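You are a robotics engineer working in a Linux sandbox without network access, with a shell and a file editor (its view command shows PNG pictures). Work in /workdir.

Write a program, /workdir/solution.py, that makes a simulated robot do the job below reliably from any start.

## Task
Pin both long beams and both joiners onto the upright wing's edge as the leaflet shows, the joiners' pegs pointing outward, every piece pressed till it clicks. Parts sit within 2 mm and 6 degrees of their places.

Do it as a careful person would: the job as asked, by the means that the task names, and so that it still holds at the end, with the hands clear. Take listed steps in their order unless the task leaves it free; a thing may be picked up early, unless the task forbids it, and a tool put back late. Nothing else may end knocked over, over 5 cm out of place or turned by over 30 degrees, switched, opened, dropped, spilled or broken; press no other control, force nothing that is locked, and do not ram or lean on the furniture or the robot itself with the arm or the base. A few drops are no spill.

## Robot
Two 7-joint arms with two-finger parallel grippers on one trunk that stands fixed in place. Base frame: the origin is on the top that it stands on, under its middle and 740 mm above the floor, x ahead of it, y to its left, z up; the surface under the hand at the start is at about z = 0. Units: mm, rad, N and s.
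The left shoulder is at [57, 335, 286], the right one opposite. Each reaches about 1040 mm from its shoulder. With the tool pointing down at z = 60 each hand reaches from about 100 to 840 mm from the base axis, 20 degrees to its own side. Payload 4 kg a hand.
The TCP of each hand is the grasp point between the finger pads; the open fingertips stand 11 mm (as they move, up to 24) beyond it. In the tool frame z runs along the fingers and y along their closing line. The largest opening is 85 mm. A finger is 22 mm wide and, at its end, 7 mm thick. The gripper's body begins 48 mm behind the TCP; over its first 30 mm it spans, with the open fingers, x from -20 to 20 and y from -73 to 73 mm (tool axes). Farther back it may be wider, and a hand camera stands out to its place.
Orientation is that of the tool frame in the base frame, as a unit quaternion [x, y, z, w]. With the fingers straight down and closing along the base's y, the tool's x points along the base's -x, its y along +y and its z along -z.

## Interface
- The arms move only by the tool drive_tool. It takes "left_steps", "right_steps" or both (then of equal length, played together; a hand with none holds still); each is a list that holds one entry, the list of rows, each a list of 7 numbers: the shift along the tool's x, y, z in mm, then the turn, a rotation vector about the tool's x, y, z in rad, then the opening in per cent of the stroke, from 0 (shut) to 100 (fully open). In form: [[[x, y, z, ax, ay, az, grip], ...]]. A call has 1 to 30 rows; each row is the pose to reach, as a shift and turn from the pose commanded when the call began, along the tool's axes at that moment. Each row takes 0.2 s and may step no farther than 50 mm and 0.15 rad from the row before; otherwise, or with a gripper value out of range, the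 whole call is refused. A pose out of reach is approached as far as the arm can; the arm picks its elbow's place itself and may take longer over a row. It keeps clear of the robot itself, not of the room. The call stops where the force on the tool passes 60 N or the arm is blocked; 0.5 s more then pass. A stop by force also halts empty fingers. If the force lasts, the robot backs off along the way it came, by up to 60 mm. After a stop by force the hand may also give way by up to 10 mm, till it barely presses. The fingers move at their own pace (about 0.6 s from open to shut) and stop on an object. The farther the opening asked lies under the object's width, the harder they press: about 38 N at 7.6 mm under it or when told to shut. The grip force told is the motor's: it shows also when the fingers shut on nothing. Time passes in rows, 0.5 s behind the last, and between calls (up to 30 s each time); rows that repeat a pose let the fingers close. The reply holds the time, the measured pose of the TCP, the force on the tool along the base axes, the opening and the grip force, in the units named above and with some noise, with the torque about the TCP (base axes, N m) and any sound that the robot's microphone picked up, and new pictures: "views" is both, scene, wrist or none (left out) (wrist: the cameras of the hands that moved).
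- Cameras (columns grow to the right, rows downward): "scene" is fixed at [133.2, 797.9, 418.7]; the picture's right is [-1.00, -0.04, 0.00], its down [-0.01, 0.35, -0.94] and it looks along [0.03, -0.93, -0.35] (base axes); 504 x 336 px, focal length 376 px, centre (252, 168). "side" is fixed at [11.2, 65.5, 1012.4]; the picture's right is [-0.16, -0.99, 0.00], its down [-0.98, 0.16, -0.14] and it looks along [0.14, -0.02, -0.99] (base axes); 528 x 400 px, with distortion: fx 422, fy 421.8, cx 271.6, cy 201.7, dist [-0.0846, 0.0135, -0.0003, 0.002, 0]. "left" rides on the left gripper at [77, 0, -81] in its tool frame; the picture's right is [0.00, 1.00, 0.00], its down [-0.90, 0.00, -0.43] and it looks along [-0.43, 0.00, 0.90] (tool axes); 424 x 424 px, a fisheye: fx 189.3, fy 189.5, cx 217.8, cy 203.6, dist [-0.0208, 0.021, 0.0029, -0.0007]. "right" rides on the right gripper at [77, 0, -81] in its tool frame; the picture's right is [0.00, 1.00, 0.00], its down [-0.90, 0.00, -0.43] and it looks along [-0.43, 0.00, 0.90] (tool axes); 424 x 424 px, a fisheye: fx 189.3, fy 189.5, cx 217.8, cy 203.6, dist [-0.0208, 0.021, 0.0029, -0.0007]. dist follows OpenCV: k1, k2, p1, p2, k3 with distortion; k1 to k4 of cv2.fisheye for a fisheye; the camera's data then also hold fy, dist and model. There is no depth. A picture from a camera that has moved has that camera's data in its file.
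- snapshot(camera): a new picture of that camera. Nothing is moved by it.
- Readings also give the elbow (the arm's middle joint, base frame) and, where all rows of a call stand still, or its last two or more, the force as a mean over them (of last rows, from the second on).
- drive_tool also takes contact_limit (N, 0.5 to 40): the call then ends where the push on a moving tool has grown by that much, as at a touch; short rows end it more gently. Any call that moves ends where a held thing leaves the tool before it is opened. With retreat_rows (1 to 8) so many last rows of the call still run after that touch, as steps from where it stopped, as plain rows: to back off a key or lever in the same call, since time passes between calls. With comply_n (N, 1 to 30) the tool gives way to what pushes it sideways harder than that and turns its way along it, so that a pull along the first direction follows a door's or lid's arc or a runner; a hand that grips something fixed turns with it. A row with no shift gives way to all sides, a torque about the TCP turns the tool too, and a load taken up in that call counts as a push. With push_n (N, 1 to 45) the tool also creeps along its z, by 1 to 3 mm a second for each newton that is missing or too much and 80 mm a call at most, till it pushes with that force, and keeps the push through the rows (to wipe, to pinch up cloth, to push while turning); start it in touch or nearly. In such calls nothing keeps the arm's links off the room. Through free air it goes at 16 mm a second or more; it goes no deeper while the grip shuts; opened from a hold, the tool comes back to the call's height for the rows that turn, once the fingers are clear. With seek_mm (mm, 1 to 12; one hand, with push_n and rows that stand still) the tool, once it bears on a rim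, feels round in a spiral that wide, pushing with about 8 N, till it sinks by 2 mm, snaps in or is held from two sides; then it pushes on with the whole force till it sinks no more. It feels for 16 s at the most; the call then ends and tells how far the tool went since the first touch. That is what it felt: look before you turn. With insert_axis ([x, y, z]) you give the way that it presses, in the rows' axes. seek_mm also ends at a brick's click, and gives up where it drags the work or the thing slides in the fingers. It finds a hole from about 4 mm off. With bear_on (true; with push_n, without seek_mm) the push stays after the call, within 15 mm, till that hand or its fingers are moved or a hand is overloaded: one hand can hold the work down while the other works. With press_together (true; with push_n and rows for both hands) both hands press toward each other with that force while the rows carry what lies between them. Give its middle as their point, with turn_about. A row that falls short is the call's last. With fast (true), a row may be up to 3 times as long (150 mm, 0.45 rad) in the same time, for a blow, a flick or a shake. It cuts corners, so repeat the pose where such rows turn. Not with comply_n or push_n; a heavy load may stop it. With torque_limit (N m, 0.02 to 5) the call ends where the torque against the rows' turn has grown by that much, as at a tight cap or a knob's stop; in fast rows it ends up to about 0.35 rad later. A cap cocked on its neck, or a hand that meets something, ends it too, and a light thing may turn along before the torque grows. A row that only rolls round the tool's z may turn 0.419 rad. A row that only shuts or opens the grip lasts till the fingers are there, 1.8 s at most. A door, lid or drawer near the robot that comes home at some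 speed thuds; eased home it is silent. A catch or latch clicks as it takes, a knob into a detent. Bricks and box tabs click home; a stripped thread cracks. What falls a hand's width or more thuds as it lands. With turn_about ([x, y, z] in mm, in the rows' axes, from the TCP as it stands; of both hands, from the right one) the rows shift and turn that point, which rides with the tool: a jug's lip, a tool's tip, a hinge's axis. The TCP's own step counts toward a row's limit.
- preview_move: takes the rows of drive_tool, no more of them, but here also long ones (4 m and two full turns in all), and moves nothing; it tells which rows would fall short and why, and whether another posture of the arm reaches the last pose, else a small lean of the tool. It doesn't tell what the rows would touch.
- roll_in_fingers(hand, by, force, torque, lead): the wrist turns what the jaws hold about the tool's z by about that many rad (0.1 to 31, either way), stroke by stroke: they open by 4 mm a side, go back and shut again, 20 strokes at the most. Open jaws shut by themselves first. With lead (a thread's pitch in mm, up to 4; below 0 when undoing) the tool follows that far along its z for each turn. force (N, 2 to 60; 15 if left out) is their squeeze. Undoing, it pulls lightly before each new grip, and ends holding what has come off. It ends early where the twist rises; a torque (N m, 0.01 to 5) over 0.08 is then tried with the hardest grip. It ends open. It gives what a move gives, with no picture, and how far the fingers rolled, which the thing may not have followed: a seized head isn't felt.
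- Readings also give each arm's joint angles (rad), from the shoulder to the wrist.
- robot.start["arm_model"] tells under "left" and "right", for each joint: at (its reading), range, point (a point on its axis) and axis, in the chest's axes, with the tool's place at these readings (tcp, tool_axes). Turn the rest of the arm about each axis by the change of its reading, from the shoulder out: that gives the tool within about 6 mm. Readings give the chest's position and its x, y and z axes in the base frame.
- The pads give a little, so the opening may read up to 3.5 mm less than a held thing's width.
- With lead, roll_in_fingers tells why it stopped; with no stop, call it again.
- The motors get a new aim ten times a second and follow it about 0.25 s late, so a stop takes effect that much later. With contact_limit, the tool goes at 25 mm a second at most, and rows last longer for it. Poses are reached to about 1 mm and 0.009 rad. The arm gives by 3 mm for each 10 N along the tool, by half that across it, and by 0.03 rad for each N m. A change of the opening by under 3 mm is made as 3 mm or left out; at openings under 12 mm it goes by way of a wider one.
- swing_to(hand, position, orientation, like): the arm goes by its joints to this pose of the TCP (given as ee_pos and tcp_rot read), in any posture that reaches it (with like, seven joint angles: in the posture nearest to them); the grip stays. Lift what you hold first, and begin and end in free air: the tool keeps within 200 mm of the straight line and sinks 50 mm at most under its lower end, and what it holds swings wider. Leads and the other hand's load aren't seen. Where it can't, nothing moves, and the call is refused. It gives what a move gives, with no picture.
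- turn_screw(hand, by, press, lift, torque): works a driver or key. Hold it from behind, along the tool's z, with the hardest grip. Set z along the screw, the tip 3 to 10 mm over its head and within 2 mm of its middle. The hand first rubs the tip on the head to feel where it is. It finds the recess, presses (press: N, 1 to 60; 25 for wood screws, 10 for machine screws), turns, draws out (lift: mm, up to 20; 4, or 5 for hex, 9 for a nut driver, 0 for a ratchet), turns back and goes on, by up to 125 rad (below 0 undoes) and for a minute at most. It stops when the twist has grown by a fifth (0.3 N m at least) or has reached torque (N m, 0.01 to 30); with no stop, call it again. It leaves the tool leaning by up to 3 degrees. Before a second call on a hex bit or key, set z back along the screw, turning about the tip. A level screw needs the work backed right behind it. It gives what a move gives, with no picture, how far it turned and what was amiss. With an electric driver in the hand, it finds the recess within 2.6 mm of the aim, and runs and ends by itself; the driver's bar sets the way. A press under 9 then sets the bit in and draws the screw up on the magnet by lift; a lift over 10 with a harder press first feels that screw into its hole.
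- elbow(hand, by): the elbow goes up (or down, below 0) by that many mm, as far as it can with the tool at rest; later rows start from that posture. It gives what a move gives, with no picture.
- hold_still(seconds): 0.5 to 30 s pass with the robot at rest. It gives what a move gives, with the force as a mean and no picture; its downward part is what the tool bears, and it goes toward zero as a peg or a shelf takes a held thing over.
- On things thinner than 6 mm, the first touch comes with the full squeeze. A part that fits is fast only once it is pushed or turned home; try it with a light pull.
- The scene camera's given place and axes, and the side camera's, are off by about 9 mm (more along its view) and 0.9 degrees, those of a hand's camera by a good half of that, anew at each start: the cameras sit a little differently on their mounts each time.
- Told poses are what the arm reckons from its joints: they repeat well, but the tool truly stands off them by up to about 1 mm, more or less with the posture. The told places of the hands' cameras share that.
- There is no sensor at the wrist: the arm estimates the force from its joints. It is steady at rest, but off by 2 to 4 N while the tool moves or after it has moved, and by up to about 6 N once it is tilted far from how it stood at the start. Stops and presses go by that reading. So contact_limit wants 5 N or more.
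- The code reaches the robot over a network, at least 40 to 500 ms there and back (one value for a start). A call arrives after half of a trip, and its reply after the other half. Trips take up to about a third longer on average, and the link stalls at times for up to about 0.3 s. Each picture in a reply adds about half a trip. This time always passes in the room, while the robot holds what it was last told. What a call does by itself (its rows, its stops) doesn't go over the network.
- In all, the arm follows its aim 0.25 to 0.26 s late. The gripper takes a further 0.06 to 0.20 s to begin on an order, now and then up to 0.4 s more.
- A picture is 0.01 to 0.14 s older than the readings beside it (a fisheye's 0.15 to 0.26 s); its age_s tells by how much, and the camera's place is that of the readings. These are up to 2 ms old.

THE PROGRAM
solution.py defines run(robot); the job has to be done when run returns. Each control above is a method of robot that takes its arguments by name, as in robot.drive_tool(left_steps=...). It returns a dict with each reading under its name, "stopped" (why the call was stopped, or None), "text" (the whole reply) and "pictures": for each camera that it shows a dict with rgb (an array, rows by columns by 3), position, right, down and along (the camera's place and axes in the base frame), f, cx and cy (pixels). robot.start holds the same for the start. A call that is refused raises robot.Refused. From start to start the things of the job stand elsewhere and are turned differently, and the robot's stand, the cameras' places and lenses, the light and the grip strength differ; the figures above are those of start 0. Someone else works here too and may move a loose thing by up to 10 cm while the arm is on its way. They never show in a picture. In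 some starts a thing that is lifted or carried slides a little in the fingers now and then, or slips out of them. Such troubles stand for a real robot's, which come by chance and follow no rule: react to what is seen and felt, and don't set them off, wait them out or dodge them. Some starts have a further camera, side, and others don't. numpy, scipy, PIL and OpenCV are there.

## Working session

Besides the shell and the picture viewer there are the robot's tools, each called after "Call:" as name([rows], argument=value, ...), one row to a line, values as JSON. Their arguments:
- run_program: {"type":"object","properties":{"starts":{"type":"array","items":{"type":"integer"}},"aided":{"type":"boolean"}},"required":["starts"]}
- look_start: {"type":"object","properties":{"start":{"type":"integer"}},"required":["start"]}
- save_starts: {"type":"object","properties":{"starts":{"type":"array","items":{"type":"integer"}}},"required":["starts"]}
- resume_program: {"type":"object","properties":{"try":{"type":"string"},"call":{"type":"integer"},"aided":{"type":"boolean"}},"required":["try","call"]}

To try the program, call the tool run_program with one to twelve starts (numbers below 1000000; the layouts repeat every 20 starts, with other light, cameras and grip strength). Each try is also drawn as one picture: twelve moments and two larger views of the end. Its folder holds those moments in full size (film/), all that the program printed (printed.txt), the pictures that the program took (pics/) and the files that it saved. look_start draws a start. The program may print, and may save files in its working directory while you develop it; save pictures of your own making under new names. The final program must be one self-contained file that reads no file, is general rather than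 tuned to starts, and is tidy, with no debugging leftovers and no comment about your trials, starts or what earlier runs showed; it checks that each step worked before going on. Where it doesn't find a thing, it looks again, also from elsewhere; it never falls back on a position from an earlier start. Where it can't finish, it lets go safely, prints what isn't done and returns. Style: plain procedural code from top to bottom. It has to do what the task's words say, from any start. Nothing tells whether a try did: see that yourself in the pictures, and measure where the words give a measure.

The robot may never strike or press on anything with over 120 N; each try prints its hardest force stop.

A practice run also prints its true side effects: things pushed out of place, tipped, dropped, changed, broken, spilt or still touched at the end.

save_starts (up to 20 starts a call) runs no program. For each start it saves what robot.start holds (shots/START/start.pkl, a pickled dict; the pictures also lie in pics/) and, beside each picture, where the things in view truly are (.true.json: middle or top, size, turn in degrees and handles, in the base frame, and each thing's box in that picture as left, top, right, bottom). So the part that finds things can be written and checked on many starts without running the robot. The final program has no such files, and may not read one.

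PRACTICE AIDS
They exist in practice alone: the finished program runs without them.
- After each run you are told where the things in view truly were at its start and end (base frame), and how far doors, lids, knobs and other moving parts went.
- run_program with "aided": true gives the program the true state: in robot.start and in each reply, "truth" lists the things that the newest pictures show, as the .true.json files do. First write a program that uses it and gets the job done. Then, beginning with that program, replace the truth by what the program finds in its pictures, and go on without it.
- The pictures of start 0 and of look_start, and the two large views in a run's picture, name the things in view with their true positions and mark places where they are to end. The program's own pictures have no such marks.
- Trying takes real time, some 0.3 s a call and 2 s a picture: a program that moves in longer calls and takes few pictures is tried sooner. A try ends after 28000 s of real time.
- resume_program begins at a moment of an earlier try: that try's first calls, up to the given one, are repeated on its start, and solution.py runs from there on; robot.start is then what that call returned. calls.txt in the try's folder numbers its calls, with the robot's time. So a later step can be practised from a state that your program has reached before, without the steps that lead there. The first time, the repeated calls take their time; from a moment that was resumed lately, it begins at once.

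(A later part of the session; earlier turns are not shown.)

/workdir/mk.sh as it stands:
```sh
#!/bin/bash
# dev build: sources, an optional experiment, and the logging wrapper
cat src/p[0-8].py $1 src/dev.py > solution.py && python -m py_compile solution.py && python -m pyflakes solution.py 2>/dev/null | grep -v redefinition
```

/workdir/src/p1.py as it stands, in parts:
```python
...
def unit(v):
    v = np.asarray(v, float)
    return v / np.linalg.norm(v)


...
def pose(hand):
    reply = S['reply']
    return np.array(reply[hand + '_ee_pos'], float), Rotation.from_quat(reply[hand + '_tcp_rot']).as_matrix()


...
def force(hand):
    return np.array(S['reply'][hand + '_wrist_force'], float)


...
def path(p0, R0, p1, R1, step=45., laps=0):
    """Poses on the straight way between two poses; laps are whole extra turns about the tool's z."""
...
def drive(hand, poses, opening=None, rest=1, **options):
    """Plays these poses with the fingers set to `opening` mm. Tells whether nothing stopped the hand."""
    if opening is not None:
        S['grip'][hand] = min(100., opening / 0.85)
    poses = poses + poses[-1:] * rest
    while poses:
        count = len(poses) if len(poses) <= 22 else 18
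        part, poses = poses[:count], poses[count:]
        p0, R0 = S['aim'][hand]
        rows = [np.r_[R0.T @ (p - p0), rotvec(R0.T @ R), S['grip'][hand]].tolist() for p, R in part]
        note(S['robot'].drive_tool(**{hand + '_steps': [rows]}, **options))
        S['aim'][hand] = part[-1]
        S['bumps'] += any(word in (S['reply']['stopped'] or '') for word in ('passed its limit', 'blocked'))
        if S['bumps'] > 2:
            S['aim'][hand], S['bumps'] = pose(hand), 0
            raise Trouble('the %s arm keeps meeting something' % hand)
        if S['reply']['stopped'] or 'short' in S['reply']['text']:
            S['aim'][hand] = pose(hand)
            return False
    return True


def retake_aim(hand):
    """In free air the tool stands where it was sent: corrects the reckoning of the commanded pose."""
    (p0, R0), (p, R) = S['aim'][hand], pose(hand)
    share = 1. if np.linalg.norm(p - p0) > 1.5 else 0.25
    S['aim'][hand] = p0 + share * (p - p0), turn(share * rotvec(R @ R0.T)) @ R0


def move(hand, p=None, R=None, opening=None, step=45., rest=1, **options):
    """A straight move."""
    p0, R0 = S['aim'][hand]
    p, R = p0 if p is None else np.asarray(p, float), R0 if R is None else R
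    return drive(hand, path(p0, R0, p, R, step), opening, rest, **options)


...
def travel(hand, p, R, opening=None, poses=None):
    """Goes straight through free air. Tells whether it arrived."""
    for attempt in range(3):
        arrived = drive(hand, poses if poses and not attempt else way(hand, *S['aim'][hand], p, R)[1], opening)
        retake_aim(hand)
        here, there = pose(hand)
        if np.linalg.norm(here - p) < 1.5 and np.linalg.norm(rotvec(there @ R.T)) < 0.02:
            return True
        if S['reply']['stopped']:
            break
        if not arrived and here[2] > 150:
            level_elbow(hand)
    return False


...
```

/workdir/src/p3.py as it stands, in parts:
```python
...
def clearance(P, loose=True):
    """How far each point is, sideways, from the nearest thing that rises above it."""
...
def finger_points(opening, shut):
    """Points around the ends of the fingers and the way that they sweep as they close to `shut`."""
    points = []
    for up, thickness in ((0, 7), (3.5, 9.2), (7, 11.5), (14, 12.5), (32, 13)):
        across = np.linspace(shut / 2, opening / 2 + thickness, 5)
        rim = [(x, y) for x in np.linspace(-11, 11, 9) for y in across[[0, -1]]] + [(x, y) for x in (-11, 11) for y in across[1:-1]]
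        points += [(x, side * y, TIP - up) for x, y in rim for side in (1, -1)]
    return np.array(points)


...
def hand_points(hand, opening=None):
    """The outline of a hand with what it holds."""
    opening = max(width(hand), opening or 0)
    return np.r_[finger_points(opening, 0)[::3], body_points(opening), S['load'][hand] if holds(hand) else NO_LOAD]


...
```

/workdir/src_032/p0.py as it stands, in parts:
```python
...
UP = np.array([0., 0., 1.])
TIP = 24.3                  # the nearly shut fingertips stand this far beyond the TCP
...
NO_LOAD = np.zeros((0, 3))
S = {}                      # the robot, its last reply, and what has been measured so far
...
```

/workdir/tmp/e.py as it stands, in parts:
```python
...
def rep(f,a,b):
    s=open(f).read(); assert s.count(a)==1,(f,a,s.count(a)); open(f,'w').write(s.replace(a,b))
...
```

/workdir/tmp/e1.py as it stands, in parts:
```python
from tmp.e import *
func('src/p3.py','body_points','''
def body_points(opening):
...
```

```bash
cd /workdir && cat src/p4.py src/p5.py
```

```text
# ---------------------------------------------------------------- seeing pins

LENGTH = {'long': 24., 'short': 16.}
STANDS_OUT = {'long': 11., 'short': 6.}      # of the right hand's fingers
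RADIUS = 2.4
STANCES = ((5., False), (12., False), (12., True), (22., False), (22., True), (41., False))    # its height; on end or not


def pin_shade(view, distance):
    """Two pictures in one: how much each pixel stands out from the ground as a pin would, and how blue it is.

    Whatever is dark over more than a pin's breadth, or its length, counts as ground."""
    rgb = view['rgb'].astype(np.float32)
    wide, long = int(5.5 * view['f'] / distance) + 1, int(17 * view['f'] / distance) + 1
    probes = [cv2.getStructuringElement(cv2.MORPH_ELLIPSE, (2 * wide + 1, 2 * wide + 1))]
    for angle in np.arange(0, 180, 11.25):
        probes.append(np.zeros((2 * long + 1, 2 * long + 1), np.uint8))
        probes[-1][tuple(long + np.round(np.outer(heading(angle)[:2], np.arange(-long, long + 1))).astype(int))] = 1
    red = cv2.GaussianBlur(view['rgb'][..., 0], (0, 0), 0.8)
    around = np.min([cv2.morphologyEx(red, cv2.MORPH_CLOSE, probe) for probe in probes], 0) + np.float32(5)
    blue = blueness(rgb)
    return np.dstack([np.maximum(1 - (rgb[..., 0] + 5) / around, np.minimum(1.5 * blue - 0.3, 0.75)), blue])


def spot_pins(view):
    """What may be pins lying within sight: for each its contrast, its kind and its rough place."""
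    shade = pin_shade(view, view['p'][2])
    P = on_level(view, PIXELS, 5.)
    area = np.abs(np.cross(np.gradient(P, axis=0), np.gradient(P, axis=1))[..., 2])
    sight = view['clear'] & (np.linalg.norm(P - view['p'], axis=-1) < 1.45 * view['p'][2])
    spots = []
    for kind, coloured in (('long', shade[..., 1] > 0.4), ('short', shade[..., 1] <= 0.25)):
        count, labels = cv2.connectedComponents(((shade[..., 0] > 0.42) & coloured & sight).astype(np.uint8))
        for label in range(1, count):
            blob = labels == label
            if 25 < area[blob].sum() < 400:
                middle = P[blob].mean(0)
                if in_sight(view['p'], on_level(view, PIXELS[blob].mean(0), 42.)):
                    spots.append((np.percentile(shade[blob][:, 0], 75), kind, middle))
    return spots


def correlation(a, b):
    return np.mean((a - a.mean()) * (b - b.mean())) / (a.std() * b.std() + 1e-6)


def beside_axis(view, d, middle, axis):
    """For rays d from the camera: how far they pass beside the axis, where along it, and the cosine between them."""
    normal = np.cross(d, axis)
    sine2 = (normal ** 2).sum(-1)
    offset = view['p'] - middle
    return normal @ offset / np.sqrt(sine2), (offset @ axis - (d @ offset) * (d @ axis)) / sine2, d @ axis


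def fit_cylinder(views, shades, length, middle, axis, firmness):
    """Fits the outline of a pin, starting from this middle and axis, which weigh as much as `firmness` says.

    Gives the middle, the axis and the correlation with the pictures."""
    patches = []
    for view, shade in zip(views, shades):
        d = rays(view, PIXELS)
        across, along, _ = beside_axis(view, d, middle, axis)
        inside = (np.abs(across) < 6) & (np.abs(along) < length / 2 + 4) & view['clear']
        inside[inside] = in_sight(view['p'], on_level(view, PIXELS[inside], max(middle[2] + 1, 6)))
        patches.append((view, d[inside], shade[inside]))
    if sum(len(d) for _, d, _ in patches) < 100 * len(views):
        return middle, axis, 0.

    def drawn(x):
        outlines = []
        for view, d, _ in patches:
            across, along, cosine = beside_axis(view, d, middle + x[:3], unit(axis + x[3:] / 10))
            end = (length / 2 - np.abs(along)) * np.sqrt(np.maximum(1 - cosine ** 2, 0)) + np.abs(cosine) * np.sqrt(np.maximum(RADIUS ** 2 - across ** 2, 0))
            outlines.append(expit((RADIUS - np.abs(across)) / 0.35) * expit(end / 0.35))
        return np.concatenate(outlines)

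    seen = np.concatenate([shade for _, _, shade in patches])
    x = least_squares(lambda x: np.r_[drawn(x) - seen, x * firmness], np.zeros(6), loss='soft_l1', f_scale=0.25).x
    return middle + x[:3], unit(axis + x[3:] / 10), correlation(drawn(x), seen)


def pin_cover(shade, kind):
    """How much of each pixel a pin of this kind covers."""
    near_blue = cv2.dilate(shade[..., 1], cv2.getStructuringElement(cv2.MORPH_CROSS, (3, 3)))
    colour = np.minimum(shade[..., 1] + 0.2, 2 * near_blue - 0.4) if kind == 'long' else 0.7 - shade[..., 1]
    return np.clip((shade[..., 0] - 0.1) / 0.65, 0, 1) * np.clip(colour / 0.4, 0, 1)


def fit_pin(views, kind, near, stances=STANCES):
    """The pin of this kind that lies or stands near that place: its middle, its axis and how well it fits."""
    covers = [pin_cover(pin_shade(view, np.linalg.norm(view['p'] - near)), kind) for view in views]
    marked = [dict(view, rgb=np.dstack([cover] * 3)) for view, cover in zip(views, covers)]
    best = near, UP, 0.
    for z, stands in stances:
        pattern = bar(4.8 if stands else LENGTH[kind], 4.8, 3)
        middle, yaw, _ = match(marked, lambda m: m[..., 0], pattern, (15, 6), np.r_[near[:2], z], 6 + 0.6 * z, np.arange(0, 180, 10), 0.5)
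        axis = UP if stands else heading(yaw)
        for _ in range(2):
            middle, axis, score = fit_cylinder(views, covers, LENGTH[kind], middle, axis, 0.02)
        if score > best[2] + 0.03:
            best = middle, axis, score
        if score > 0.9:
            break
    return best


def collar_side(view, middle, axis):
    """By how many mm the long pin's outline bulges more on the side that the axis points to than on the other."""
    cover = np.clip(blueness(view['rgb'].astype(np.float32)) / 0.5, 0, 1)
    for _ in range(2):
        middle, axis, score = fit_cylinder([view], [cover], 24., middle, axis, 0.5)
    along, across = np.arange(-80, 81) * 0.1, np.arange(91) * 0.05
    outline = 0.
    for outward in np.array([[1], [-1]]) * unit(np.cross(axis, view['p'] - middle)):
        red = resample(view, middle + along[:, None, None] * axis + across[:, None] * outward, np.log(view['rgb'][..., 0] + np.float32(40)))
        slope = np.maximum(np.gradient(cv2.GaussianBlur(red, (0, 0), 1.5), axis=1), 0)
        edge = 36 + np.median(slope, 0)[36:66].argmax()
        band = slope[:, edge - 10:edge + 22] ** 2 + 1e-9
        outline = outline + band @ across[:32] / band.sum(1)
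    bell = lambda at, size: np.exp(-0.5 * ((along - at) / size) ** 2) / size / np.sqrt(2 * np.pi) / 10
    bulge = lambda at: max(outline @ (bell(at + d, 0.4) - bell(at + d, 1.3)) for d in (-0.6, -0.3, 0, 0.3, 0.6))
    return np.clip(bulge(4) - bulge(-4), -0.25, 0.25) * (score > 0.8)


# ---------------------------------------------------------------- looking over the table

def find_wing(views):
    """Finds the leaflet and the wing, the latter roughly in these views and then closely."""
    S['place']['leaflet'] = match(views, blueness, leaflet_foot, (250, 20), np.array([430, 0, 8.]), (130, 260), about(-90, 45, 1.5), 3.)[:2]
    for attempt in range(3):
        middle, yaw, _ = match(views, blueness, bar(183, 9, 10), (102, 15), np.array([240, 0, WING_TOP]), (150, 250), about(-90, 45, 2), 1.5)
        S['place']['wing'] = middle - 4 * heading(yaw), yaw
        close = [look_at('left', middle + along * heading(yaw), (0, 0, 115), side=yaw) for along in (-48, 40)]
        close = [view for view in close if view]
        if close:
            middle, yaw, score = match(close, darkness, hole_row(WING_HOLES, 8.5, range(7)), (73, 4), S['place']['wing'][0], (8, 12), about(yaw, 3, 0.25), 0.25)
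            dbg('wing', middle, yaw, score)
            if score > 0.5:
                S['place']['wing'] = middle, yaw
                return
        del S['place']['wing']
        views = [view for view, _ in zip(overviews('left', [np.array([250., 100 * attempt - 50, 0])]), range(4))]
    raise Trouble('the wing is not to be found')


def find_pin_tray(views):
    """Finds the pin tray in these views, near its last place or else near the first camera."""
    if 'pin tray' in S['place']:
        middle, yaw = S['place']['pin tray']
        middle, yaw, score = match(views, darkness, rack_holes, (61, 29), middle, 8, about(yaw, 4, 0.5), 0.5)
    if 'pin tray' not in S['place'] or score < 0.6:
        middle, yaw, score = match(views, darkness, rack_holes, (61, 29), views[0]['p'] * [1, 1, 0] + 19 * UP, 130, about(-90, 180, 3), 1.)
    if score > 0.6:
        S['place']['pin tray'] = match(views, darkness, rack_holes, (61, 29), middle, 1.5, about(yaw, 2, 0.2), 0.2)[:2]
    dbg('tray', S['place'].get('pin tray'), score)


def footprint(kind, middle, axis):
    """Points under a pin, just above what it lies on."""
    return np.r_[middle[:2], ground(middle) + 1] + np.linspace(-0.5, 0.5, 13)[:, None] * LENGTH[kind] * axis * [1, 1, 0]


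def measure_pin(hand, kind, near):
    """Looks closely at a pin from three sides. Gives its middle and axis, or None if there is no such pin."""
    near, S['loose'] = near * [1, 1, 0] + 5 * UP, []
    for attempt in range(2):
        views = [look_at(hand, near, offset, opening=12) for offset in ((-20, -28, 132), (36, 0, 132), (-20, 28, 132))]
        views = [view for view in views if view]
        if len(views) < 2:
            return None
        middle, axis, score = fit_pin(views, kind, near)
        dbg('pin', kind, middle.round(1), axis.round(2), round(score, 2), [t[1:] for t in truth('pin', -9) if np.linalg.norm(t[1] - middle) < 6])
        if score > (0.84 if S['attempt'] < 2 else 0.75) and -2 < middle[2] < 50:
            break
        again = [place for _, sort, place in spot_pins(views[-1]) if sort == kind and 3 < np.linalg.norm(place - near) < 110]
        if attempt or not again:
            return None
        near = min(again, key=lambda place: np.linalg.norm(place - near))
    floor = ground(middle)
    gap = clearance(footprint(kind, middle, axis)).min()
    if abs(axis[2]) < (0.45 if gap > 3 else 0.3 if gap > -0.7 else 0.13) and abs(middle[2] - floor - 2.8) < 2.5:
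        middle, axis = np.r_[middle[:2], floor + 2.8], unit(axis * [1, 1, 0])
    others = [(sort, *fit_pin(views, sort, place, STANCES[:1])) for _, sort, place in spot_pins(views[1]) if 5 < np.linalg.norm(place - middle) < 45]
    S['loose'] = [((at, azimuth(along)), [(0, 0, LENGTH[sort] / 2, 2.6, at[2] + 3)]) for sort, at, along, score in others
                  if score > 0.85 and np.linalg.norm(at - middle) > 4.5]
    if floor == 5:      # in the tray: keeps the fingers from reaching over its rim
        S['loose'].append((S['place']['pin tray'], AROUND_TRAY))
    return middle, axis


def toward_long_end(hand, middle, axis):
    """The axis of a long pin, pointing from the collar to the farther end."""
    evidence = 0.
    for count, side in enumerate(azimuth(axis) + np.array([90, 70, -90, -70, 40])):
        view = look_at(hand, middle, (29, 0, 44), -45, side if count != 1 else azimuth(S['aim'][hand][1][:, 0]) + 20)
        if view:
            evidence += collar_side(view, middle, axis)
            dbg('collar', round(evidence, 3), np.linalg.norm(view['p'] - middle).round())
        if count and abs(evidence) > 0.3:
            break
    return -axis if evidence > 0 else axis


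# ---------------------------------------------------------------- gripping pins

def risks(kind, middle, axis, R, places, opening):
    """For a grip at each of these places: how likely it is to meet something or to miss the pin."""
    length, slant = LENGTH[kind], abs(axis @ R[:, 1])
    spread = length * slant + 2 * RADIUS * np.sqrt(max(0, 1 - slant ** 2))
    gap = clearance(places[:, None] + finger_points(opening, spread * (slant > 0.93)) @ R.T - 0.3 * UP).min(1)
    pin = (middle + np.array([-1, 0, 1])[:, None] * axis * (length / 2 if slant > 0.2 else length / 2 - 7.2) - places[:, None]) @ R
    cover = np.minimum(11 - np.abs(pin[..., 0]), 2 * (TIP - 0.6 - pin[..., 2])).min(1)
    play = (opening - spread) / 2 - np.abs(pin[:, 1, 1])
    return np.exp(-np.clip([gap - 9 * (gap < -0.2), play, cover], -9, 9) / 0.6)


def end_grips(kind, middle, axes):
    """Upright grips that take in the collar and leave one end standing out for the other hand."""
    for axis in axes:
        R = facing(azimuth(axis))
        p = (middle - axis * (11 + STANDS_OUT[kind] - LENGTH[kind] / 2)) * [1, 1, 0] + (ground(middle) + TIP + 0.4) * UP
        places = p + np.array([0, 0.7, -0.7, 1.4, -1.4])[:, None] * R[:, 1]
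        risk = risks(kind, middle, axis, R, places, 12.)[:2].sum(0) + 9 * (abs(axis[2]) > 0.1)
        yield risk.min(), places[risk.argmin()], R, 12.


def any_grips(kind, middle, axis, pitch):
    """The best grips for each heading of the hand at this pitch, across the pin, on its ends or aslant."""
    sides = [*(azimuth(axis) + np.arange(0, 180, 10)), *(S['place'].get('pin tray', (0, 0))[1] + np.array([0, 90]))]
    for side in sides + [side + 180 for side in sides]:
        R = facing(side, pitch)
        slant = abs(axis @ R[:, 1])
        spread = LENGTH[kind] * slant + 2 * RADIUS * np.sqrt(max(0, 1 - slant ** 2))
        corner = R @ [-11 * np.sign(pitch), 0, TIP]
        reach = np.arange(-18, 18.5, 1.) if pitch == 0 else np.arange(-16, 16.5, 2.)
        places = np.array([middle * [1, 1, 0] + (floor + 0.4) * UP - corner + x * heading(side) + y * R[:, 1]
                           for floor in (0, 5, 8.5, 19, 38) if 1 < middle[2] - floor < 9 + 8 * abs(axis[2]) for x in reach for y in (0, 1, -1)])
        for opening in (spread + 6.5, spread + 3.5) if len(places) else ():
            risk = risks(kind, middle, axis, R, places, opening).sum(0)
            awkward = 0.1 * slant + 1.2 * slant ** 2 * (1 - slant ** 2) + abs(pitch) / 400
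            yield risk.min() + awkward, places[risk.argmin()], R, opening


def usable(hand, grips, worst, failed):
    """Those of the grips that the arm can take, the safest first. Grips like the failed ones count as risky."""
    grips = [(risk + sum(np.exp(20 * (abs(R[:, 1] @ Q[:, 1]) - 1)) for Q in failed), p, R, opening) for risk, p, R, opening in grips]
    for risk, p, R, opening in sorted(grips, key=lambda grip: grip[0]):
        if risk < worst and is_free(body_points(opening), p, R, 6) and all(posture(hand, p + UP * z, R) is not None for z in (0, 50)):
            dbg('grip risk %.2f side %.0f pitch %.0f open %.0f' % (risk, azimuth(R[:, 0]), np.degrees(np.arcsin(R[2, 0])), opening), p.round(1))
            yield p, R, opening


def loose_grips(hand, kind, middle, axis, failed, allowed):
    grips = []
    for pitches, worst in (((0,), 0.2), ((20, -20), 0.35), ((40, -40), allowed)):
        grips += [grip for pitch in pitches for grip in any_grips(kind, middle, axis, pitch)]
        yield from usable(hand, grips, worst, failed)


def approach(hand, grips):
    """Goes to just above the first of these grips that it can get to, and gives that one."""
    for p, R, opening in islice(grips, 5):
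        if go(hand, p + 28 * UP, R, opening) and travel(hand, p + 16 * UP, R):
            return p, R
    return None


def lower(hand, depth, step=1.5, limit=6):
    """Lowers the tool by this much or until it touches. Tells whether it touched."""
    return not shift(hand, -depth * UP, step=step, rest=0, contact_limit=limit)


def feel_down(hand, p, R):
    """From 16 mm above p, feels for the surface under it and stays just clear of that. Tells whether the way was free."""
    wait(0.5)
    touched = lower(hand, 12, 4) or lower(hand, 9)
    height = pose(hand)[0][2]
    dbg('touch', touched, (pose(hand)[0] - p).round(1))
    if height > p[2] + 1.3:
        return False
    move(hand, np.r_[p[:2], max(height + 0.4, p[2] - 2)], R)
    return True


def grip_at(hand, kind, p, R):
    """Shuts the fingers just above the surface under a grip, and lifts if they hold a pin alone."""
    if feel_down(hand, p, R):
        if clearance(p + finger_points(width(hand), 0) @ R.T, loose=False).min() < -0.2:
            set_fingers(hand, LENGTH[kind] - 3.5)       # a grip on the ends, past a wall that must not be pinched
            if width(hand) > LENGTH[kind] - 1.8:
                set_fingers(hand, 0)
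        else:
            set_fingers(hand, 0)
        if holds(hand) and not (3.8 < width(hand) < 7.2 or 10.6 < width(hand) < LENGTH[kind] + 1.5):
            dbg('odd width', width(hand))
            set_fingers(hand, width(hand) + 3)
    move(hand, p + 32 * UP, R, step=8)
    retake_aim(hand)
    dbg('width', width(hand))
    return holds(hand)


def sweeps(kind, middle, axis):
    """Ways to push a cornered pin to where the fingers have room, with the side or the edge of the shut fingertips."""
    under, fingers, yaw = footprint(kind, middle, axis), finger_points(0, 0), S['place'].get('pin tray', (0, 0))[1]
    spans = np.array([np.outer(np.arange(-12, 13, 6), heading(yaw + turned)) for turned in (0, 90)])
    ahead, heights = np.arange(2, 31, 2.), np.arange(0.4, 4.5, 0.5)
    for side in yaw + np.arange(0, 360, 15):
        d, across = heading(side), heading(side + 90)
        track = under[6] + ahead[:, None] * d
        blocked = np.logical_or.accumulate(clearance(track, loose=False) < min(4, clearance(under[6], loose=False) - 0.3))
        cramped = 13 - np.minimum(clearance(track[:, None, None] + spans, loose=False).min(2).max(1), 13)
        outcome = cramped / 5 + ahead / 100 + 99 * (blocked | (ahead < 10))
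        for R in facing(side), facing(side, -20):
            for aside in (0, -3, 3, -6, 6):
                faced = np.abs((under - middle) @ across - aside) < 9
                edge = under[6] - UP + (((under - middle) @ d)[faced].min() - 4) * d + aside * across
                starts = edge - R @ [11, 0, TIP] + heights[:, None] * UP
                landing = np.exp(-np.maximum(clearance(starts[:, None] + fingers @ R.T - 0.3 * UP).min(1), -9) / 0.6) + (heights / 3.5) ** 2
                p = starts[landing.argmin()]
                passing = np.minimum.accumulate(clearance(p + ahead[:, None, None] * d + fingers @ R.T - 0.3 * UP, loose=False).min(1))
                risk = landing.min() + np.exp(-np.maximum(passing, -9) / 0.6) + outcome + abs(aside) / 30 + abs(R[2, 0]) / 3
                yield risk.min(), p, R, ahead[risk.argmin()] * d


def sweep(hand, kind, middle, axis, tried):
    """Pushes a cornered pin out, if possible not the way tried before. Gives the push."""
    plans = [(risk + sum(np.exp(8 * (unit(push) @ unit(other) - 1)) for other in tried), p, R, push) for risk, p, R, push in sweeps(kind, middle, axis)]
    for risk, p, R, push in sorted(plans, key=lambda plan: plan[0]):
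        if risk < 5 and approach(hand, usable(hand, [(0, p, R, 0.), (0, p, R * [-1, -1, 1], 0.)], 1, [])):
            dbg('sweep %.2f' % risk, p.round(1), push.round(1))
            if feel_down(hand, p, S['aim'][hand][1]):
                shift(hand, push, step=1.5, contact_limit=6)
            shift(hand, 30 * UP, step=6)
            retake_aim(hand)
            return push
    return None


def lay_down(hand, taker, pitch=0., roll=0., above=1.2):
    """Lays what the hand holds on a bare part of the table, where and as the taking hand can grip it. Gives that place."""
    here, side = pose(hand)[0], azimuth(pose(hand)[1][:, 0])
    spots = np.array([(x, y, 1.) for x in range(120, 480, 15) for y in range(-420, 421, 15)])
    shoulder = S['arm'][taker]['point'][1]
    merit = np.minimum(np.minimum(clearance(spots), clearance(spots + 85 * UP) - 60), 60)
    merit -= 0.04 * np.linalg.norm(spots - here, axis=1) + 99 * (np.abs(np.linalg.norm((spots - shoulder)[:, :2], axis=1) - 510) > 125)
    for place in S['seen']:
        merit -= np.maximum(0, 50 - np.linalg.norm(spots - place, axis=1))
    if 'beam tray' in S['place']:
        merit -= np.maximum(0, 230 - np.linalg.norm(spots - S['place']['beam tray'][0], axis=1))
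    for spot in spots[np.argsort(-merit)[:300:3]]:
        for turned in side + np.array(sorted(range(-160, 181, 20), key=abs)):
            R = facing(turned, pitch, roll)
            p = spot - R @ [0, 0, TIP] + UP * (11 * abs(R[2, 0]) + 11 * abs(R[2, 1]) - 1)
            crosswise = abs(np.sin(np.radians(turned + 90 * (width(hand) > 10) - azimuth(spot - shoulder))))
            if (crosswise > 0.5 and is_free(hand_points(hand, 20), p + 9 * UP, R, 6) and posture(hand, p, R) is not None
                    and go(hand, p + 40 * UP, R)):
                wait(0.5)
                if not lower(hand, 20, 5):
                    lower(hand, 27)
                move(hand, np.r_[p[:2], pose(hand)[0][2] + above])
                set_fingers(hand, width(hand) + 6)
                move(hand, p + 50 * UP, step=8)
                retake_aim(hand)
                S['load'][hand] = NO_LOAD
                dbg('laid', spot)
                return spot
    raise Trouble('there is no room to lay a part down')


def take_pin(hand, kind, near):
    """Takes the pin lying there by the end that is to go in, first moving it to where the right hand can do that."""
    failed, pushes, boldness = [], [], 0
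    for attempt in range(12):
        pin = measure_pin(hand, kind, near)
        if pin is None:
            break
        near, axis = pin
        axes = [axis, -axis] if hand == 'right' else []
        if kind == 'long' and any(usable(hand, end_grips(kind, near, axes), 0.3, failed)):
            axes = [toward_long_end(hand, near, axis)]
        final = approach(hand, usable(hand, end_grips(kind, near, axes), 0.3, failed))
        grip = final or approach(hand, loose_grips(hand, kind, near, axis, failed, 1.5 + boldness))
        if grip is None:
            push = sweep(hand, kind, near, axis, pushes)
            if push is None and boldness > 20:
                break
            if push is None:
                boldness = 30
            else:
                near, pushes, boldness = near + 0.7 * push, pushes + [push], boldness + 0.6
        S['loose'] = []
        if grip is None or not grip_at(hand, kind, *grip):
            failed = failed + [grip[1]] if grip else []
            if 'pin tray' in S['place']:
                find_pin_tray([look_at(hand, S['place']['pin tray'][0], (0, 0, 150), opening=12) or look(hand)])
        elif final and (kind == 'short' or width(hand) > 5.4):
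            return True
        else:
            along = grip[1].T @ axis
            pitch = np.degrees(np.arctan(along[2] / along[0]) if abs(axis[2]) > 0.2 and abs(along[1]) < 0.5 else np.arcsin(grip[1][2, 0]))
            near, failed = lay_down(hand, 'right', np.clip(pitch, -40, 40)), []
            if hand == 'left':
                raise Trouble('a pin keeps lying out of reach of the right hand')
    return False


def fetch_pin(kind):
    """Looks for a pin of this kind until the right hand has one. The left hand helps where the right one finds none."""
    wing = S['place']['wing']
    middle = S['place']['pin tray'][0] if 'pin tray' in S['place'] else wing[0] - 240 * heading(wing[1])
    for hand in ('right', 'left') if S['attempt'] else ('right',):
        call(hand)
        tried = []
        for view in overviews(hand, [middle + offset for offset in ([0, 0, 0], [70, -50, 0], [-50, -50, 0], [20, 70, 0])], 12):
            if np.linalg.norm((view['p'] - middle)[:2]) < 5 or 'pin tray' not in S['place']:
                find_pin_tray([view])
            spots = sorted(spot_pins(view), key=lambda spot: -spot[0])
            S['seen'] = [place for _, _, place in spots]
            for contrast, sort, place in spots:
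                if sort == kind and contrast > 0.52 - 0.06 * (S['attempt'] % 2) and all(np.linalg.norm(place - other) > 8 for other in tried):
                    tried.append(place)
                    if take_pin(hand, kind, place):
                        return
                    break
    raise Trouble('no %s pin is to be found' % kind)
```

```bash
cd /workdir && cat src/p6.py src/p7.py src/p8.py src/dev.py
```

```text
# ---------------------------------------------------------------- passing a pin from hand to hand

def meeting_poses():
    """The right hand's pose, the left hand's axes, and its places at the right fingertips and before the right camera."""
    R = frame([-0.35, 0.707, -0.61], np.array([0.35, 0.707, 0.61]))
    Q = frame(-R[:, 0], -R[:, 1])
    for z in (75, 110, 150, 200, 280):
        for x, y in ((260, 220), (240, 260), (240, 180), (230, 300)):
            p = np.array([x, y, z]) - R @ [11, 0, 21.3]
            meet, show = p + R @ [11 + TIP, 0, 21.3], p + R @ (S['eye']['right'] + [TIP, 0, 75])
            if all(is_free(hand_points(hand, 20), at, axes, 12) and posture(hand, at, axes) is not None
                   for hand, axes, at in (('right', R, p), ('left', Q, meet), ('left', Q, show))):
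                return p, R, Q, meet, show
    raise Trouble('there is no room to pass a pin')


def pass_pin():
    """Gives the pin from the right hand to the left one, which feels its way up to the right fingers."""
    p, R, Q, meet, show = meeting_poses()
    if not (go('right', p, R) and swing('left', posture('left', show + 160 * UP, Q)) and travel('left', show, Q, 14)
            and travel('left', meet - 25 * Q[:, 2], Q) and travel('left', meet - 14 * Q[:, 2], Q)):
        raise Trouble('the hands cannot get together')
    wait(0.5)
    move('left', meet + 8 * Q[:, 2], Q, step=2, rest=0, contact_limit=5)
    dbg('meet', ((pose('left')[0] - meet) @ Q).round(1))
    shift('left', -0.6 * Q[:, 2])
    set_fingers('left', 0)
    dbg('both', width('left'), width('right'))
    set_fingers('right' if 4 < width('left') < 7 else 'left', 14)
    move('left', meet - 25 * Q[:, 2], Q, step=8)
    if not (travel('left', show, Q) and holds('left')):
        raise Trouble('the left hand does not get the pin')


def finger_end(a, b):
    beyond = np.hypot(np.maximum(a + 5, 0), np.maximum(np.abs(b) - 6, 0)) - 5
    return beyond < 0, (a > -14) & (np.abs(beyond) < 2.6) & (np.abs(b) > 4.5)


def pin_end(a, b):
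    return (a < 0) & (np.abs(b) < RADIUS), (a > -8) & (a < 4) & (np.abs(b) < 6)


def pin_in_hand(kind):
    """Sees with the right camera how the left hand holds the pin: its tip and axis in the tool's axes."""
    views = []
    for aside in (-6, 12):
        shift('left', aside * S['aim']['left'][1][:, 0])
        view = look('right')
        p, R = pose('left')
        views.append(seen_from(view, p, R[:, [2, 0, 1]] * [1, -1, -1]))
    finger, _, fit = match(views, coolness, finger_end, (14, 14), np.array([TIP, 0, 6]), (1.5, 3), [0.], 0.1)
    tip, yaw, score = match(views, coolness, pin_end, (8, 6), finger * [1, 1, 0] + [LENGTH[kind] - 7, 0, 0], 10, about(0, 30, 3), 0.2)
    tip, yaw, score = match(views, coolness, pin_end, (8, 6), tip, 1, about(yaw, 3, 0.5), 0.1)
    dbg('in hand', (finger - [TIP, 0, 0]).round(1)[:2], round(fit, 2), (tip - finger).round(1)[:2], yaw, round(score, 2), width('left'))
    out, aside = (tip - finger)[:2]
    if not (holds('left') and score > 0.7 and out > 8.3 and abs(yaw) < 15):
        raise Trouble('the pin sits badly in the left hand')
    return np.array([-aside, 0, TIP + out]), np.array([-heading(yaw)[1], 0, heading(yaw)[0]])


# ---------------------------------------------------------------- beams and joiners

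LEVELS = (20., 12.5, 8.)    # the height of its top on the ribs of its tray, on the tray's floor and on the table
LOOKS = {                   # as it stands and on its side: the shade, the pattern, its size, its depth, the least score
    ('beam', True): (darkness, beam_top, (72, 4), 0, 0.62), ('beam', False): (paleness, bar(119, 7.8, 4), (64, 8), 1, 0.7),
    ('joiner', True): (redness, joiner_top, (15, 6), 2, 0.76), ('joiner', False): (redness, joiner_side, (15, 6), 3, 0.82)}


def part_axes(yaw, tilt=0.):
    return turn(np.radians(yaw) * UP) @ turn([0, np.radians(tilt), 0])


def match_part(kind, upright, views, near, reach, yaws, res, levels=LEVELS):
    """The best fit of a beam or joiner: the middle of its top, its yaw, and by how much it beats the least score."""
    shade, pattern, size, below, least = LOOKS[kind, upright]
    fits = [match(views, shade, pattern, size, np.r_[near[:2], z - below], reach, yaws, res) for z in levels]
    middle, yaw, score = max(fits, key=lambda fit: fit[2])
    dbg('fits', upright, [round(float(fit[2]), 2) for fit in fits])
    return middle + below * UP, yaw, score - least


def measure_part(hand, kind, near, yaw):
    """The beam or joiner lying there: the middle of its top, its yaw and whether its holes point up. Or None."""
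    views = [look_at(hand, np.r_[near[:2], LEVELS[0]], (0, aside, 115), side=yaw, opening=16) for aside in (-22, 22)]
    for upright in (True, False) if None not in views else ():
        middle, turned, _ = match_part(kind, upright, views, near, 20, about(yaw, 16, 1) if kind == 'beam' else about(yaw, 180, 4), 0.5)
        middle, turned, margin = match_part(kind, upright, views, middle, 1, about(turned, 4, 0.2), 0.1, [middle[2]])
        mouth, peg = (level_picture(views, middle + along * heading(turned) - 2 * UP, (1, 1), 0.5)[0][..., 0].mean() for along in (0, 7))
        dbg(kind, middle.round(1), round(turned, 1), round(margin, 2), upright, round(mouth / peg, 2), [t for t in truth(kind, 0) if np.linalg.norm(t[1] - middle) < 12])
        if margin > 0 and (kind == 'beam' or (mouth < 0.72 * peg) == upright):
            return middle, turned, upright
    return None


def part_grips(kind, middle, yaw, upright, along):
    """Grips on a beam or joiner, each with the part's own axes. The hand leans where it does not reach otherwise."""
    for lean in (0, 6, -6, 12, -12, 25, -25):
        for flip in (0, 180):
            if kind == 'beam':
                A = part_axes(yaw + flip)
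                R, point, opening = A @ facing(0, lean), middle + along * upright * A[:, 0], 16.
            elif upright:       # off its cradle it leans on its peg
                A = part_axes(yaw, 11 * (middle[2] < LEVELS[0]))
                R, point, opening = A @ facing(flip, lean), middle, 16.
            else:               # by its ends, near the fingers' rear corners
                A = part_axes(yaw)
                R, point, opening = A @ facing(90 + flip, lean), middle + 4.2 * A[:, 0], 23.
            held = [-7.5 if opening > 16 else -5 * np.sign(lean), 0, TIP]
            yield point - min(6.5, 7.2 - abs(lean) / 10) * UP - R @ held, R, opening, A, lean


def take_part(hand, kind, middle, yaw, upright, along):
    """Takes a beam or joiner `along` mm from its middle, and keeps how the hand holds it. Tells whether the hand has it.

    One that lies on its side, or that the left hand does not reach well, is laid down anew."""
    for p, R, opening, A, lean in part_grips(kind, middle, yaw, upright, along):
        if approach(hand, usable(hand, [(0, p, R, opening)], 1, [])):
            break
    else:
        return False
    if middle[2] == LEVELS[0] and kind == 'beam':
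        S['place'].setdefault('beam tray', (middle, yaw))
    wait(0.5)
    if lower(hand, 16, 3):
        move(hand, np.r_[p[:2], pose(hand)[0][2] + 1])
    S['hold'] = A.T @ (S['aim'][hand][0] - middle), A.T @ R
    S['load'][hand] = (middle + np.outer(np.linspace(-1, 1, 13) * (60 if kind == 'beam' else 12), A[:, 0]) - 8 * UP - p) @ R
    if pose(hand)[0][2] < p[2] + 4:
        wait(0.5)
        set_fingers(hand, 0)
        if abs(width(hand) - (opening - 8)) > 1.6:
            set_fingers(hand, opening)
    move(hand, p + 30 * UP, R, step=8)
    retake_aim(hand)
    dbg('width', width(hand))
    if holds(hand) and not (upright and hand == 'left' and abs(lean) < 20):
        if upright:
            lay_down(hand, 'left', pitch=lean)
        elif kind == 'joiner':
            lay_down(hand, 'left', pitch=58)
        else:
            lay_down(hand, 'left', roll=40, above=8 + 5 * (S['attempt'] % 4))
        raise Trouble('the %s does not come to lie where and as it can be taken' % kind)
    return holds(hand)


def fetch_part(kind, along):
    """Looks for a beam or joiner until the left hand has one."""
    wing = S['place']['wing']
    middle = wing[0] + 260 * heading(wing[1])
    first = [middle + offset for offset in ([20, 0, 0], [20, 50, 0], [70, 0, 0])]
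    yaws = about(-90, 90, 1.5) if kind == 'beam' else about(-90, 180, 10)
    for hand in ('left', 'right') if S['attempt'] else ('left',):
        call(hand)
        for view in overviews(hand, first, 16):
            for upright in (True, False):
                place, yaw, margin = match_part(kind, upright, [uncovered(view)], view['p'], 130, yaws, 1.)
                dbg('rough', place.round(1), yaw, round(margin, 2))
                if margin > -0.1:
                    part = measure_part(hand, kind, place, yaw)
                    if part and take_part(hand, kind, *part, along):
                        return
                    break
    raise Trouble('no %s is to be found' % kind)


# ---------------------------------------------------------------- the work on the wing's edge

def hole(k, level=0):
    """The mouth of hole k on the wing's edge, or of the same hole so many beams higher."""
    middle, yaw = S['place']['wing']
    return middle + (k - 8.5) * PITCH * heading(yaw) + level * PITCH * UP


def holes_of(*kinds):
    """The holes where the pieces of these kinds have been set."""
    return [k for _, kind, k, _ in S['done'] if kind in kinds]


def measure_edge():
    """Measures where the edge stands now, by the holes of the wing or of the topmost beam."""
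    call('left')
    level = len(holes_of('beam'))
    k = holes_of('beam')[-1] if level else 8.5
    pattern = beam_top if level else hole_row([k for k in WING_HOLES if k not in holes_of('long', 'short')], 8.5, range(7))
    for higher in (0, 0, 50, 0):
        before, yaw = hole(k, level), S['place']['wing'][1]
        views = [look_at('left', hole(k + more, level), (0, 0, 146 + higher), side=yaw) for more in (5, -5)]
        if None in views:
            break
        near = match(views, darkness, pattern, (73, 4), before, 5, about(yaw, 2, 0.5), 0.5)
        far = match(views, darkness, pattern, (73, 4), before, 110, about(yaw, 20, 1), 0.5)
        middle, yaw, score = far if far[2] > near[2] + 0.05 else near
        middle, yaw, score = match(views, darkness, pattern, (73, 4), middle, 1, about(yaw, 0.8, 0.1), 0.1)
        dbg('edge', (middle - before).round(1), (middle - (k - 8.5) * PITCH * heading(yaw)).round(1), round(yaw, 1), round(score, 2), round(near[2], 2), round(far[2], 2))
        if score > 0.42:
            S['place']['wing'] = middle - (k - 8.5) * PITCH * heading(yaw) - level * PITCH * UP, yaw
            if np.linalg.norm(middle - before) < 6:
                return
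    raise Trouble('the edge of the wing is not to be found')


SEARCH = [(0, 0), (0.9, 0), (-0.9, 0), (0, 0.8), (0, -0.8), (1.8, 0), (-1.8, 0), (0.9, 0.8), (-0.9, -0.8), (0.9, -0.8), (-0.9, 0.8)]


def put_on(p, R, free, most):
    """Brings what the left hand holds home to the pose p, the last `free` mm in its hole or on its pins.

    It presses with up to `most` N, only once the part has gone in, and until it clicks."""
    clicks, rim = S['clicks'], p[2] + PITCH - 0.3
    for offset in SEARCH:
        above = p + R[:, :2] @ offset + (free + 4) * UP
        if not ((offset != (0, 0) or go('left', above + 12 * UP, R)) and travel('left', above, R) and holds('left')):
            break
        wait(1.)
        lower('left', free + 4)
        height = pose('left')[0][2]
        dbg('down', offset, (pose('left')[0] - p).round(1), force('left'), width('left'))
        for _ in range(24 if height < rim - 1.3 else 0):
            if S['clicks'] > clicks or force('left')[2] > most or not holds('left'):
                break
            shift('left', -0.8 * UP)
        dbg('pushed', (S['aim']['left'][0] - p).round(1)[2], (pose('left')[0] - p).round(1), force('left'), width('left'))
        if S['clicks'] > clicks:
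            return
        deep = pose('left')[0][2] < p[2] + 2
        rim = max(rim, min(height, p[2] + PITCH + 2))
        move('left', above, R, step=6)
        if deep:
            break
    raise Trouble('a part does not click')


def let_go():
    """Takes the pressure off, opens the left hand and lifts it clear."""
    here = pose('left')[0]
    move('left', np.r_[S['aim']['left'][0][:2], here[2] - 0.5])
    set_fingers('left', width('left') + 8)
    move('left', here + 30 * UP, step=8)
    retake_aim('left')


def set_pin(kind, k, level):
    """Presses a pin into hole k over so many beams."""
    fetch_pin(kind)
    pass_pin()
    tip, axis = pin_in_hand(kind)
    S['load']['left'] = tip[None]
    measure_edge()
    R = facing(S['place']['wing'][1]) @ frame(axis, np.array([1., 0, 0])).T
    put_on(hole(k, level - 1) - R @ tip, R, 8, 18)


def set_part(middle, yaw, level, most):
    """Presses the beam or joiner in the left hand home: the middle of its top to this place, turned to this yaw."""
    (offset, Q), A = S['hold'], part_axes(yaw)
    put_on(middle + A @ offset, A @ Q, 16 - 8 * level, most)


def set_beam(kind, k, level):
    """Presses a beam onto the pins with its middle over hole k, the lower one held between its first two pins."""
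    measure_edge()
    fetch_part(kind, 0 if level else -3 * PITCH)
    set_part(hole(k, level + 1), S['place']['wing'][1], level, 30)


def set_joiner(kind, k, level):
    """Presses a joiner onto the pin in hole k, its peg pointing away from the wing's middle."""
    measure_edge()
    fetch_part(kind, 0)
    set_part(hole(k, level + 1), S['place']['wing'][1] + 180 * (k < 8.5), level, 24)


# ---------------------------------------------------------------- the job

LEAFLET = [     # each piece: its name, its kind, its hole counted from the wing's left end, the beams under it
    ('the left long pin', 'long', 0, 0),
    ('the right long pin', 'long', 17, 0),
    ('the short pin left of the notch', 'short', 6, 0),
    ('the short pin right of the notch', 'short', 11, 0),
    ('the lower beam', 'beam', 7, 0),
    ('the right joiner', 'joiner', 17, 0),
    ('the left short pin in the lower beam', 'short', 3, 1),
    ('the right short pin in the lower beam', 'short', 14, 1),
    ('the upper beam', 'beam', 10, 1),
    ('the left joiner', 'joiner', 0, 1)]
SETTERS = {'long': set_pin, 'short': set_pin, 'beam': set_beam, 'joiner': set_joiner}


def get_ready():
    """Measures both hand cameras and finds the wing."""
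    for hand in HANDS:
        move(hand, np.r_[pose(hand)[0][:2], 400])
    if not (swing('right', PARK) and swing('left', READY + [0, 0, 0, 0, 0, 0, 1.5])):
        raise Trouble('the arms cannot get ready')
    find_wing(calibrate('left'))
    call('right')
    calibrate('right')


def empty_hands(kind):
    """Lays a part of this kind down if a hand still holds one."""
    S['loose'] = []
    if holds('left') and holds('right'):
        set_fingers('left', 14)
    for hand in filter(holds, HANDS):
        call(hand)
        lay_down(hand, 'right' if kind in LENGTH else 'left', 35 * (kind in LENGTH and hand == 'left'))


def fit(kind, k, level):
    """Sets one piece, beginning anew when something goes wrong, until it has clicked."""
    clicks = S['clicks']
    for S['attempt'] in range(10):
        try:
            empty_hands(kind)
            SETTERS[kind](kind, k, level)
        except Trouble as trouble:
            reason = trouble
            dbg('TROUBLE', trouble)
        if S['clicks'] > clicks:
            return let_go()
    raise reason


def run(robot):
    begin(robot)
    try:
        get_ready()
        for piece in LEAFLET:
            ck('===== %s' % piece[0])
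            fit(*piece[1:])
            S['done'].append(piece)
        print('All ten pieces have clicked home.')
    except (Trouble, robot.Refused) as trouble:
        print('Stopped, since %s. Not done: %s.' % (trouble, ', '.join(piece[0] for piece in LEAFLET[len(S['done']):])))
    try:
        if 'wing' in S['place']:
            empty_hands(LEAFLET[min(len(S['done']), 9)][1])
            for hand in HANDS:
                step_aside(hand)
    except (Trouble, robot.Refused) as trouble:
        print('The hands are not clear, since %s.' % trouble)


import pickle as _pk, builtins as _bi, traceback as _tb
def dbg(*a):
    with open('log.txt', 'a') as f: _bi.print(*a, file=f)
def print(*a):
    dbg('##', *a); _bi.print(*a)
class _Proxy:
    def __init__(s, r): s._r = r; s.start = r.start; s.Refused = r.Refused; s.rec = []; s.n = 0
    def __getattr__(s, name):
        def call(**kw):
            try: rep = getattr(s._r, name)(**kw)
            except s._r.Refused as e:
                s.rec.append((name, kw, str(e))); dbg(len(s.rec), name, 'REFUSED', str(e)[:200]); raise
            s.rec.append((name, kw, rep))
            if name == 'snapshot':
                dbg(len(s.rec), 'snap', kw['camera'])
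                for h in HANDS:
                    p, R = pose(h)
                    for t in rep.get('truth', []):
                        d = R.T @ (t['centre'] - p)
                        if holds(h) and np.linalg.norm(d - [0, 0, TIP]) < (40 if 'beam' in t['name'] else 20) and t['size'][0] < 125:
                            dbg('held', h[0], t['name'], d.round(1), t['yaw'], t['tilt'])
                return rep
            if name == 'preview_move': return rep
            h = kw.get('hand') or ('left' if 'left_steps' in kw else 'right')
            tx = [l for l in rep['text'].split('\n') if not l.startswith(('left_', 'right_', 'chest', 'time', 'left joints', 'right joints'))]
            rows = kw.get(h + '_steps', [[]])[0]
            opt = {k: v for k, v in kw.items() if k in ('push_n', 'seek_mm', 'contact_limit', 'comply_n')}
            dbg(len(s.rec), name[:2] + h[0].upper(), '%.0f' % rep['time'], len(rows), rep[h + '_ee_pos'], 'F', rep[h + '_wrist_force'], 'w', rep[h + '_gripper_width'],
                'q', np.round(rep[h + '_joint angles'], 1).tolist() if len(rows) > 6 or name != 'drive_tool' else '', opt or '', '|'.join(t[:140] for t in tx))
            return rep
        return call
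_run = run
def run(robot):
    p = _Proxy(robot)
    try: _run(p)
    except Exception:
        dbg(_tb.format_exc()); raise
    finally: _pk.dump((dict(robot.start), p.rec), open('rec.pkl', 'wb'))
def ck(name):
    r = S['robot']; n = len(r.rec) + S.get('n0', 0)
    _pk.dump(({k: v for k, v in S.items() if k not in ('robot', 'pics', 'collars', 'views')}, n), open('ck_%d.pkl' % n, 'wb'))
    dbg('CK', name, n)
def restore(robot, run, n):
    d, n = _pk.load(open('/workdir/runs/%s/ck_%d.pkl' % (run, n), 'rb'))
    S.clear(); S.update(d); S.update(robot=robot, n0=n, pics=[])
def truth(name='', above=60):
    return [(t['name'], t['centre'], t['yaw'], t['tilt']) for t in S.get('truth', []) if name in t['name'] and t['centre'][2] > above and 'leaflet' not in t['name']]
def dbg_truth(reply): S['truth'] = reply.get('truth', [])
```

```bash
cd /workdir && cat tmp/e.py && cat lg.sh && cat > /tmp/ed1.py <<'EOF'
import sys; sys.path.insert(0, '/workdir')
from tmp.e import *
rep('src/p1.py', '''        S['grip'][hand] = min(100., opening / 0.85)
    poses''', '''        S['grip'][hand] = min(100., opening / 0.85)
    if opening:
        S['load'][hand] = NO_LOAD
    poses''')
rep('src/p1.py', '''        retake_aim(hand)
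        here, there = pose(hand)
        if np.linalg.norm(here - p) < 1.5''', '''        here, there = pose(hand)
        if np.linalg.norm(force(hand)) > 13 and np.linalg.norm(here - S['aim'][hand][0]) > 1.5:
            move(hand, here + 8 * unit(force(hand)))        # it leans on something: backs off
            retake_aim(hand)
            break
        retake_aim(hand)
        if np.linalg.norm(here - p) < 1.5''')
rep('src/p3.py', "across = np.linspace(shut / 2, opening / 2 + thickness, 5)", "across = np.linspace(shut / 2, opening / 2 + thickness, 9 if up < 14 else 5)")
rep('src/p5.py', '''    gap = clearance(places[:, None] + finger_points(opening, spread * (slant > 0.93)) @ R.T - 0.3 * UP).min(1)
''', '''    landing, closing = (clearance(places[:, None] + finger_points(opening, shut) @ R.T - 0.3 * UP).reshape(len(places), -1, 2).min(1)
                        for shut in (opening, spread * (slant > 0.93)))
    gap = (closing - np.clip(landing - closing, 0, 1.2)).min(1)       # a finger that closes toward a wall needs more room
''')
rep('src/p5.py', '''            p = spot - R @ [0, 0, TIP] + UP * (11 * abs(R[2, 0]) + 11 * abs(R[2, 1]) - 1)
''', '''            p = np.r_[(spot - R @ [0, 0, TIP])[:2], -(hand_points(hand) @ R[2]).min()]
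''')
rep('src/p5.py', '''                S['load'][hand] = NO_LOAD
''', '')
rep('src/p5.py', "score > (0.84 if S['attempt'] < 2 else 0.75)", "score > (0.79 if S['attempt'] < 2 else 0.73)")
EOF
python /tmp/ed1.py && ./mk.sh; grep -n "finger_points" src/*.py; cat ex18.py
```

```text
from tmp.ed import *
import re
def rep(f,a,b):
    s=open(f).read(); assert s.count(a)==1,(f,a,s.count(a)); open(f,'w').write(s.replace(a,b))
def func(f,name,new):
    s=open(f).read(); m=re.search(r'^def %s\(.*?(?=^\S|\Z)'%name,s[:],re.S|re.M)
    i=s.index('def %s('%name); m=re.search(r'\n\n\n(?=\S)|\n*\Z',s[i:]); open(f,'w').write(s[:i]+new.strip('\n')+s[i+m.start():])
#!/bin/bash
# notes of a run, each with the number of the call before it
awk '/^[0-9]+ (dr|sw|ho|el|snap)/{n=$1; if ($0 ~ /short by|REFUSED|stopped by|blocked|heard|left the/) {l=$0; sub(/ F \[.*\] w/," w",l); sub(/q \[[^]]*\]/,"",l); print substr(l,1,170)}; next}{print n": "$0}' runs/$1/log.txt | sed "s/np.float64//g; s/  */ /g; s/\.0\b//g; s/'long pin', /L/g; s/'short pin', /S/g; s/'long beam', /B/g; s/'joiner', /J/g; s/, /,/g"
src/p3.py:164:def finger_points(opening, shut):
src/p3.py:192:    return np.r_[finger_points(opening, 0)[::3], body_points(opening), S['load'][hand] if holds(hand) else NO_LOAD]
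src/p5.py:88:    landing, closing = (clearance(places[:, None] + finger_points(opening, shut) @ R.T - 0.3 * UP).reshape(len(places), -1, 2).min(1)
src/p5.py:168:        if clearance(p + finger_points(width(hand), 0) @ R.T, loose=False).min() < -0.2:
src/p5.py:185:    under, fingers, yaw = footprint(kind, middle, axis), finger_points(0, 0), S['place'].get('pin tray', (0, 0))[1]


def setup_from_truth(robot):
    import sys; sys.path.insert(0, '/workdir')
    begin(robot)
    T = list(robot.start['truth'])
    for hand in HANDS: move(hand, np.r_[pose(hand)[0][:2], 400])
    g = lambda n: [t for t in T if t['name'] == n][0]
    w = g('upright wing'); S['place']['wing'] = (np.array([*w['centre'][:2], 102.]) - 4.5 * heading(w['yaw']), w['yaw'])
    w = g('wing leaflet'); S['place']['leaflet'] = (np.array([*w['centre'][:2], 8.]) - 96 * heading(w['yaw'] + 90), w['yaw'])
    swing('left', PARK); swing('right', READY + [0, 0, 0, 0, 0, 0, -1.5]); calibrate('right')


def run(robot):
    setup_from_truth(robot)
    w = S['place']['wing']
    find_pin_tray([look_at('right', w[0] * [1, 1, 0] + [20, 240, 0], (0, 0, 230))])
    for kind, near in (('short', [349, 197, 3]), ('long', [253, 227, 8])):
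        near = np.array(near, float)
        if kind == 'long':
            m, ax = measure_pin('right', kind, near)
            grip = approach('right', loose_grips('right', kind, m, ax, [], 1)); S['loose'] = []
            grip_at('right', kind, *grip); near = lay_down('right', 'right')
        for roll, pitch, h in ((0, 0, 4.4), (0, 0, 4.0), (0, 0, 3.6), (0, 0, 3.2), (12, 0, 4.4), (12, 0, 4.0), (12, 0, 3.6)):
            m, ax = measure_pin('right', kind, near); near = m; S['loose'] = []
            side = azimuth(ax)
            if np.cos(np.radians(side - azimuth(pose('right')[1][:, 0]))) < 0: side += 180
            R = facing(side)
            p = m * [1, 1, 0] + (TIP + 0.4) * UP
            approach('right', iter([(p, R, 12.)]))
            wait(0.5); lower('right', 12, 4); lower('right', 9); wait(0.5)
            z0 = pose('right')[0][2]; f = force('right')
            R = facing(side, pitch, roll)
            # h: the height of the higher pad's lower edge once the pin is held
            p = m * [1, 1, 0] + (z0 - TIP + h - 3.1 * abs(R[2, 1])) * UP - R @ [0, 0, TIP]
            move('right', p + 4 * UP, R); retake_aim('right'); move('right', p, R, rest=3)
            dz = pose('right')[0][2] - p[2]
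            set_fingers('right', 0); w1 = width('right'); dz2 = pose('right')[0][2] - p[2]
            shift('right', 6 * UP); w2 = width('right')
            shift('right', -6 * UP); set_fingers('right', 12); shift('right', 30 * UP); retake_aim('right')
            print(kind, 'roll', roll, 'h', h, 'z0 %.1f dz %.1f %.1f' % (z0 - TIP, dz, dz2), 'w', w1, w2)
```

```bash
cd /workdir && sed -i 's/is_free(hand_points(hand, 20), p + 9 \* UP, R, 6)/is_free(hand_points(hand, 20), p + 12 * UP, R, 6)/' src/p5.py && ./mk.sh; grep -n "12 \* UP" src/p5.py
```

```text
236:            if (crosswise > 0.5 and is_free(hand_points(hand, 20), p + 12 * UP, R, 6) and posture(hand, p, R) is not None
```

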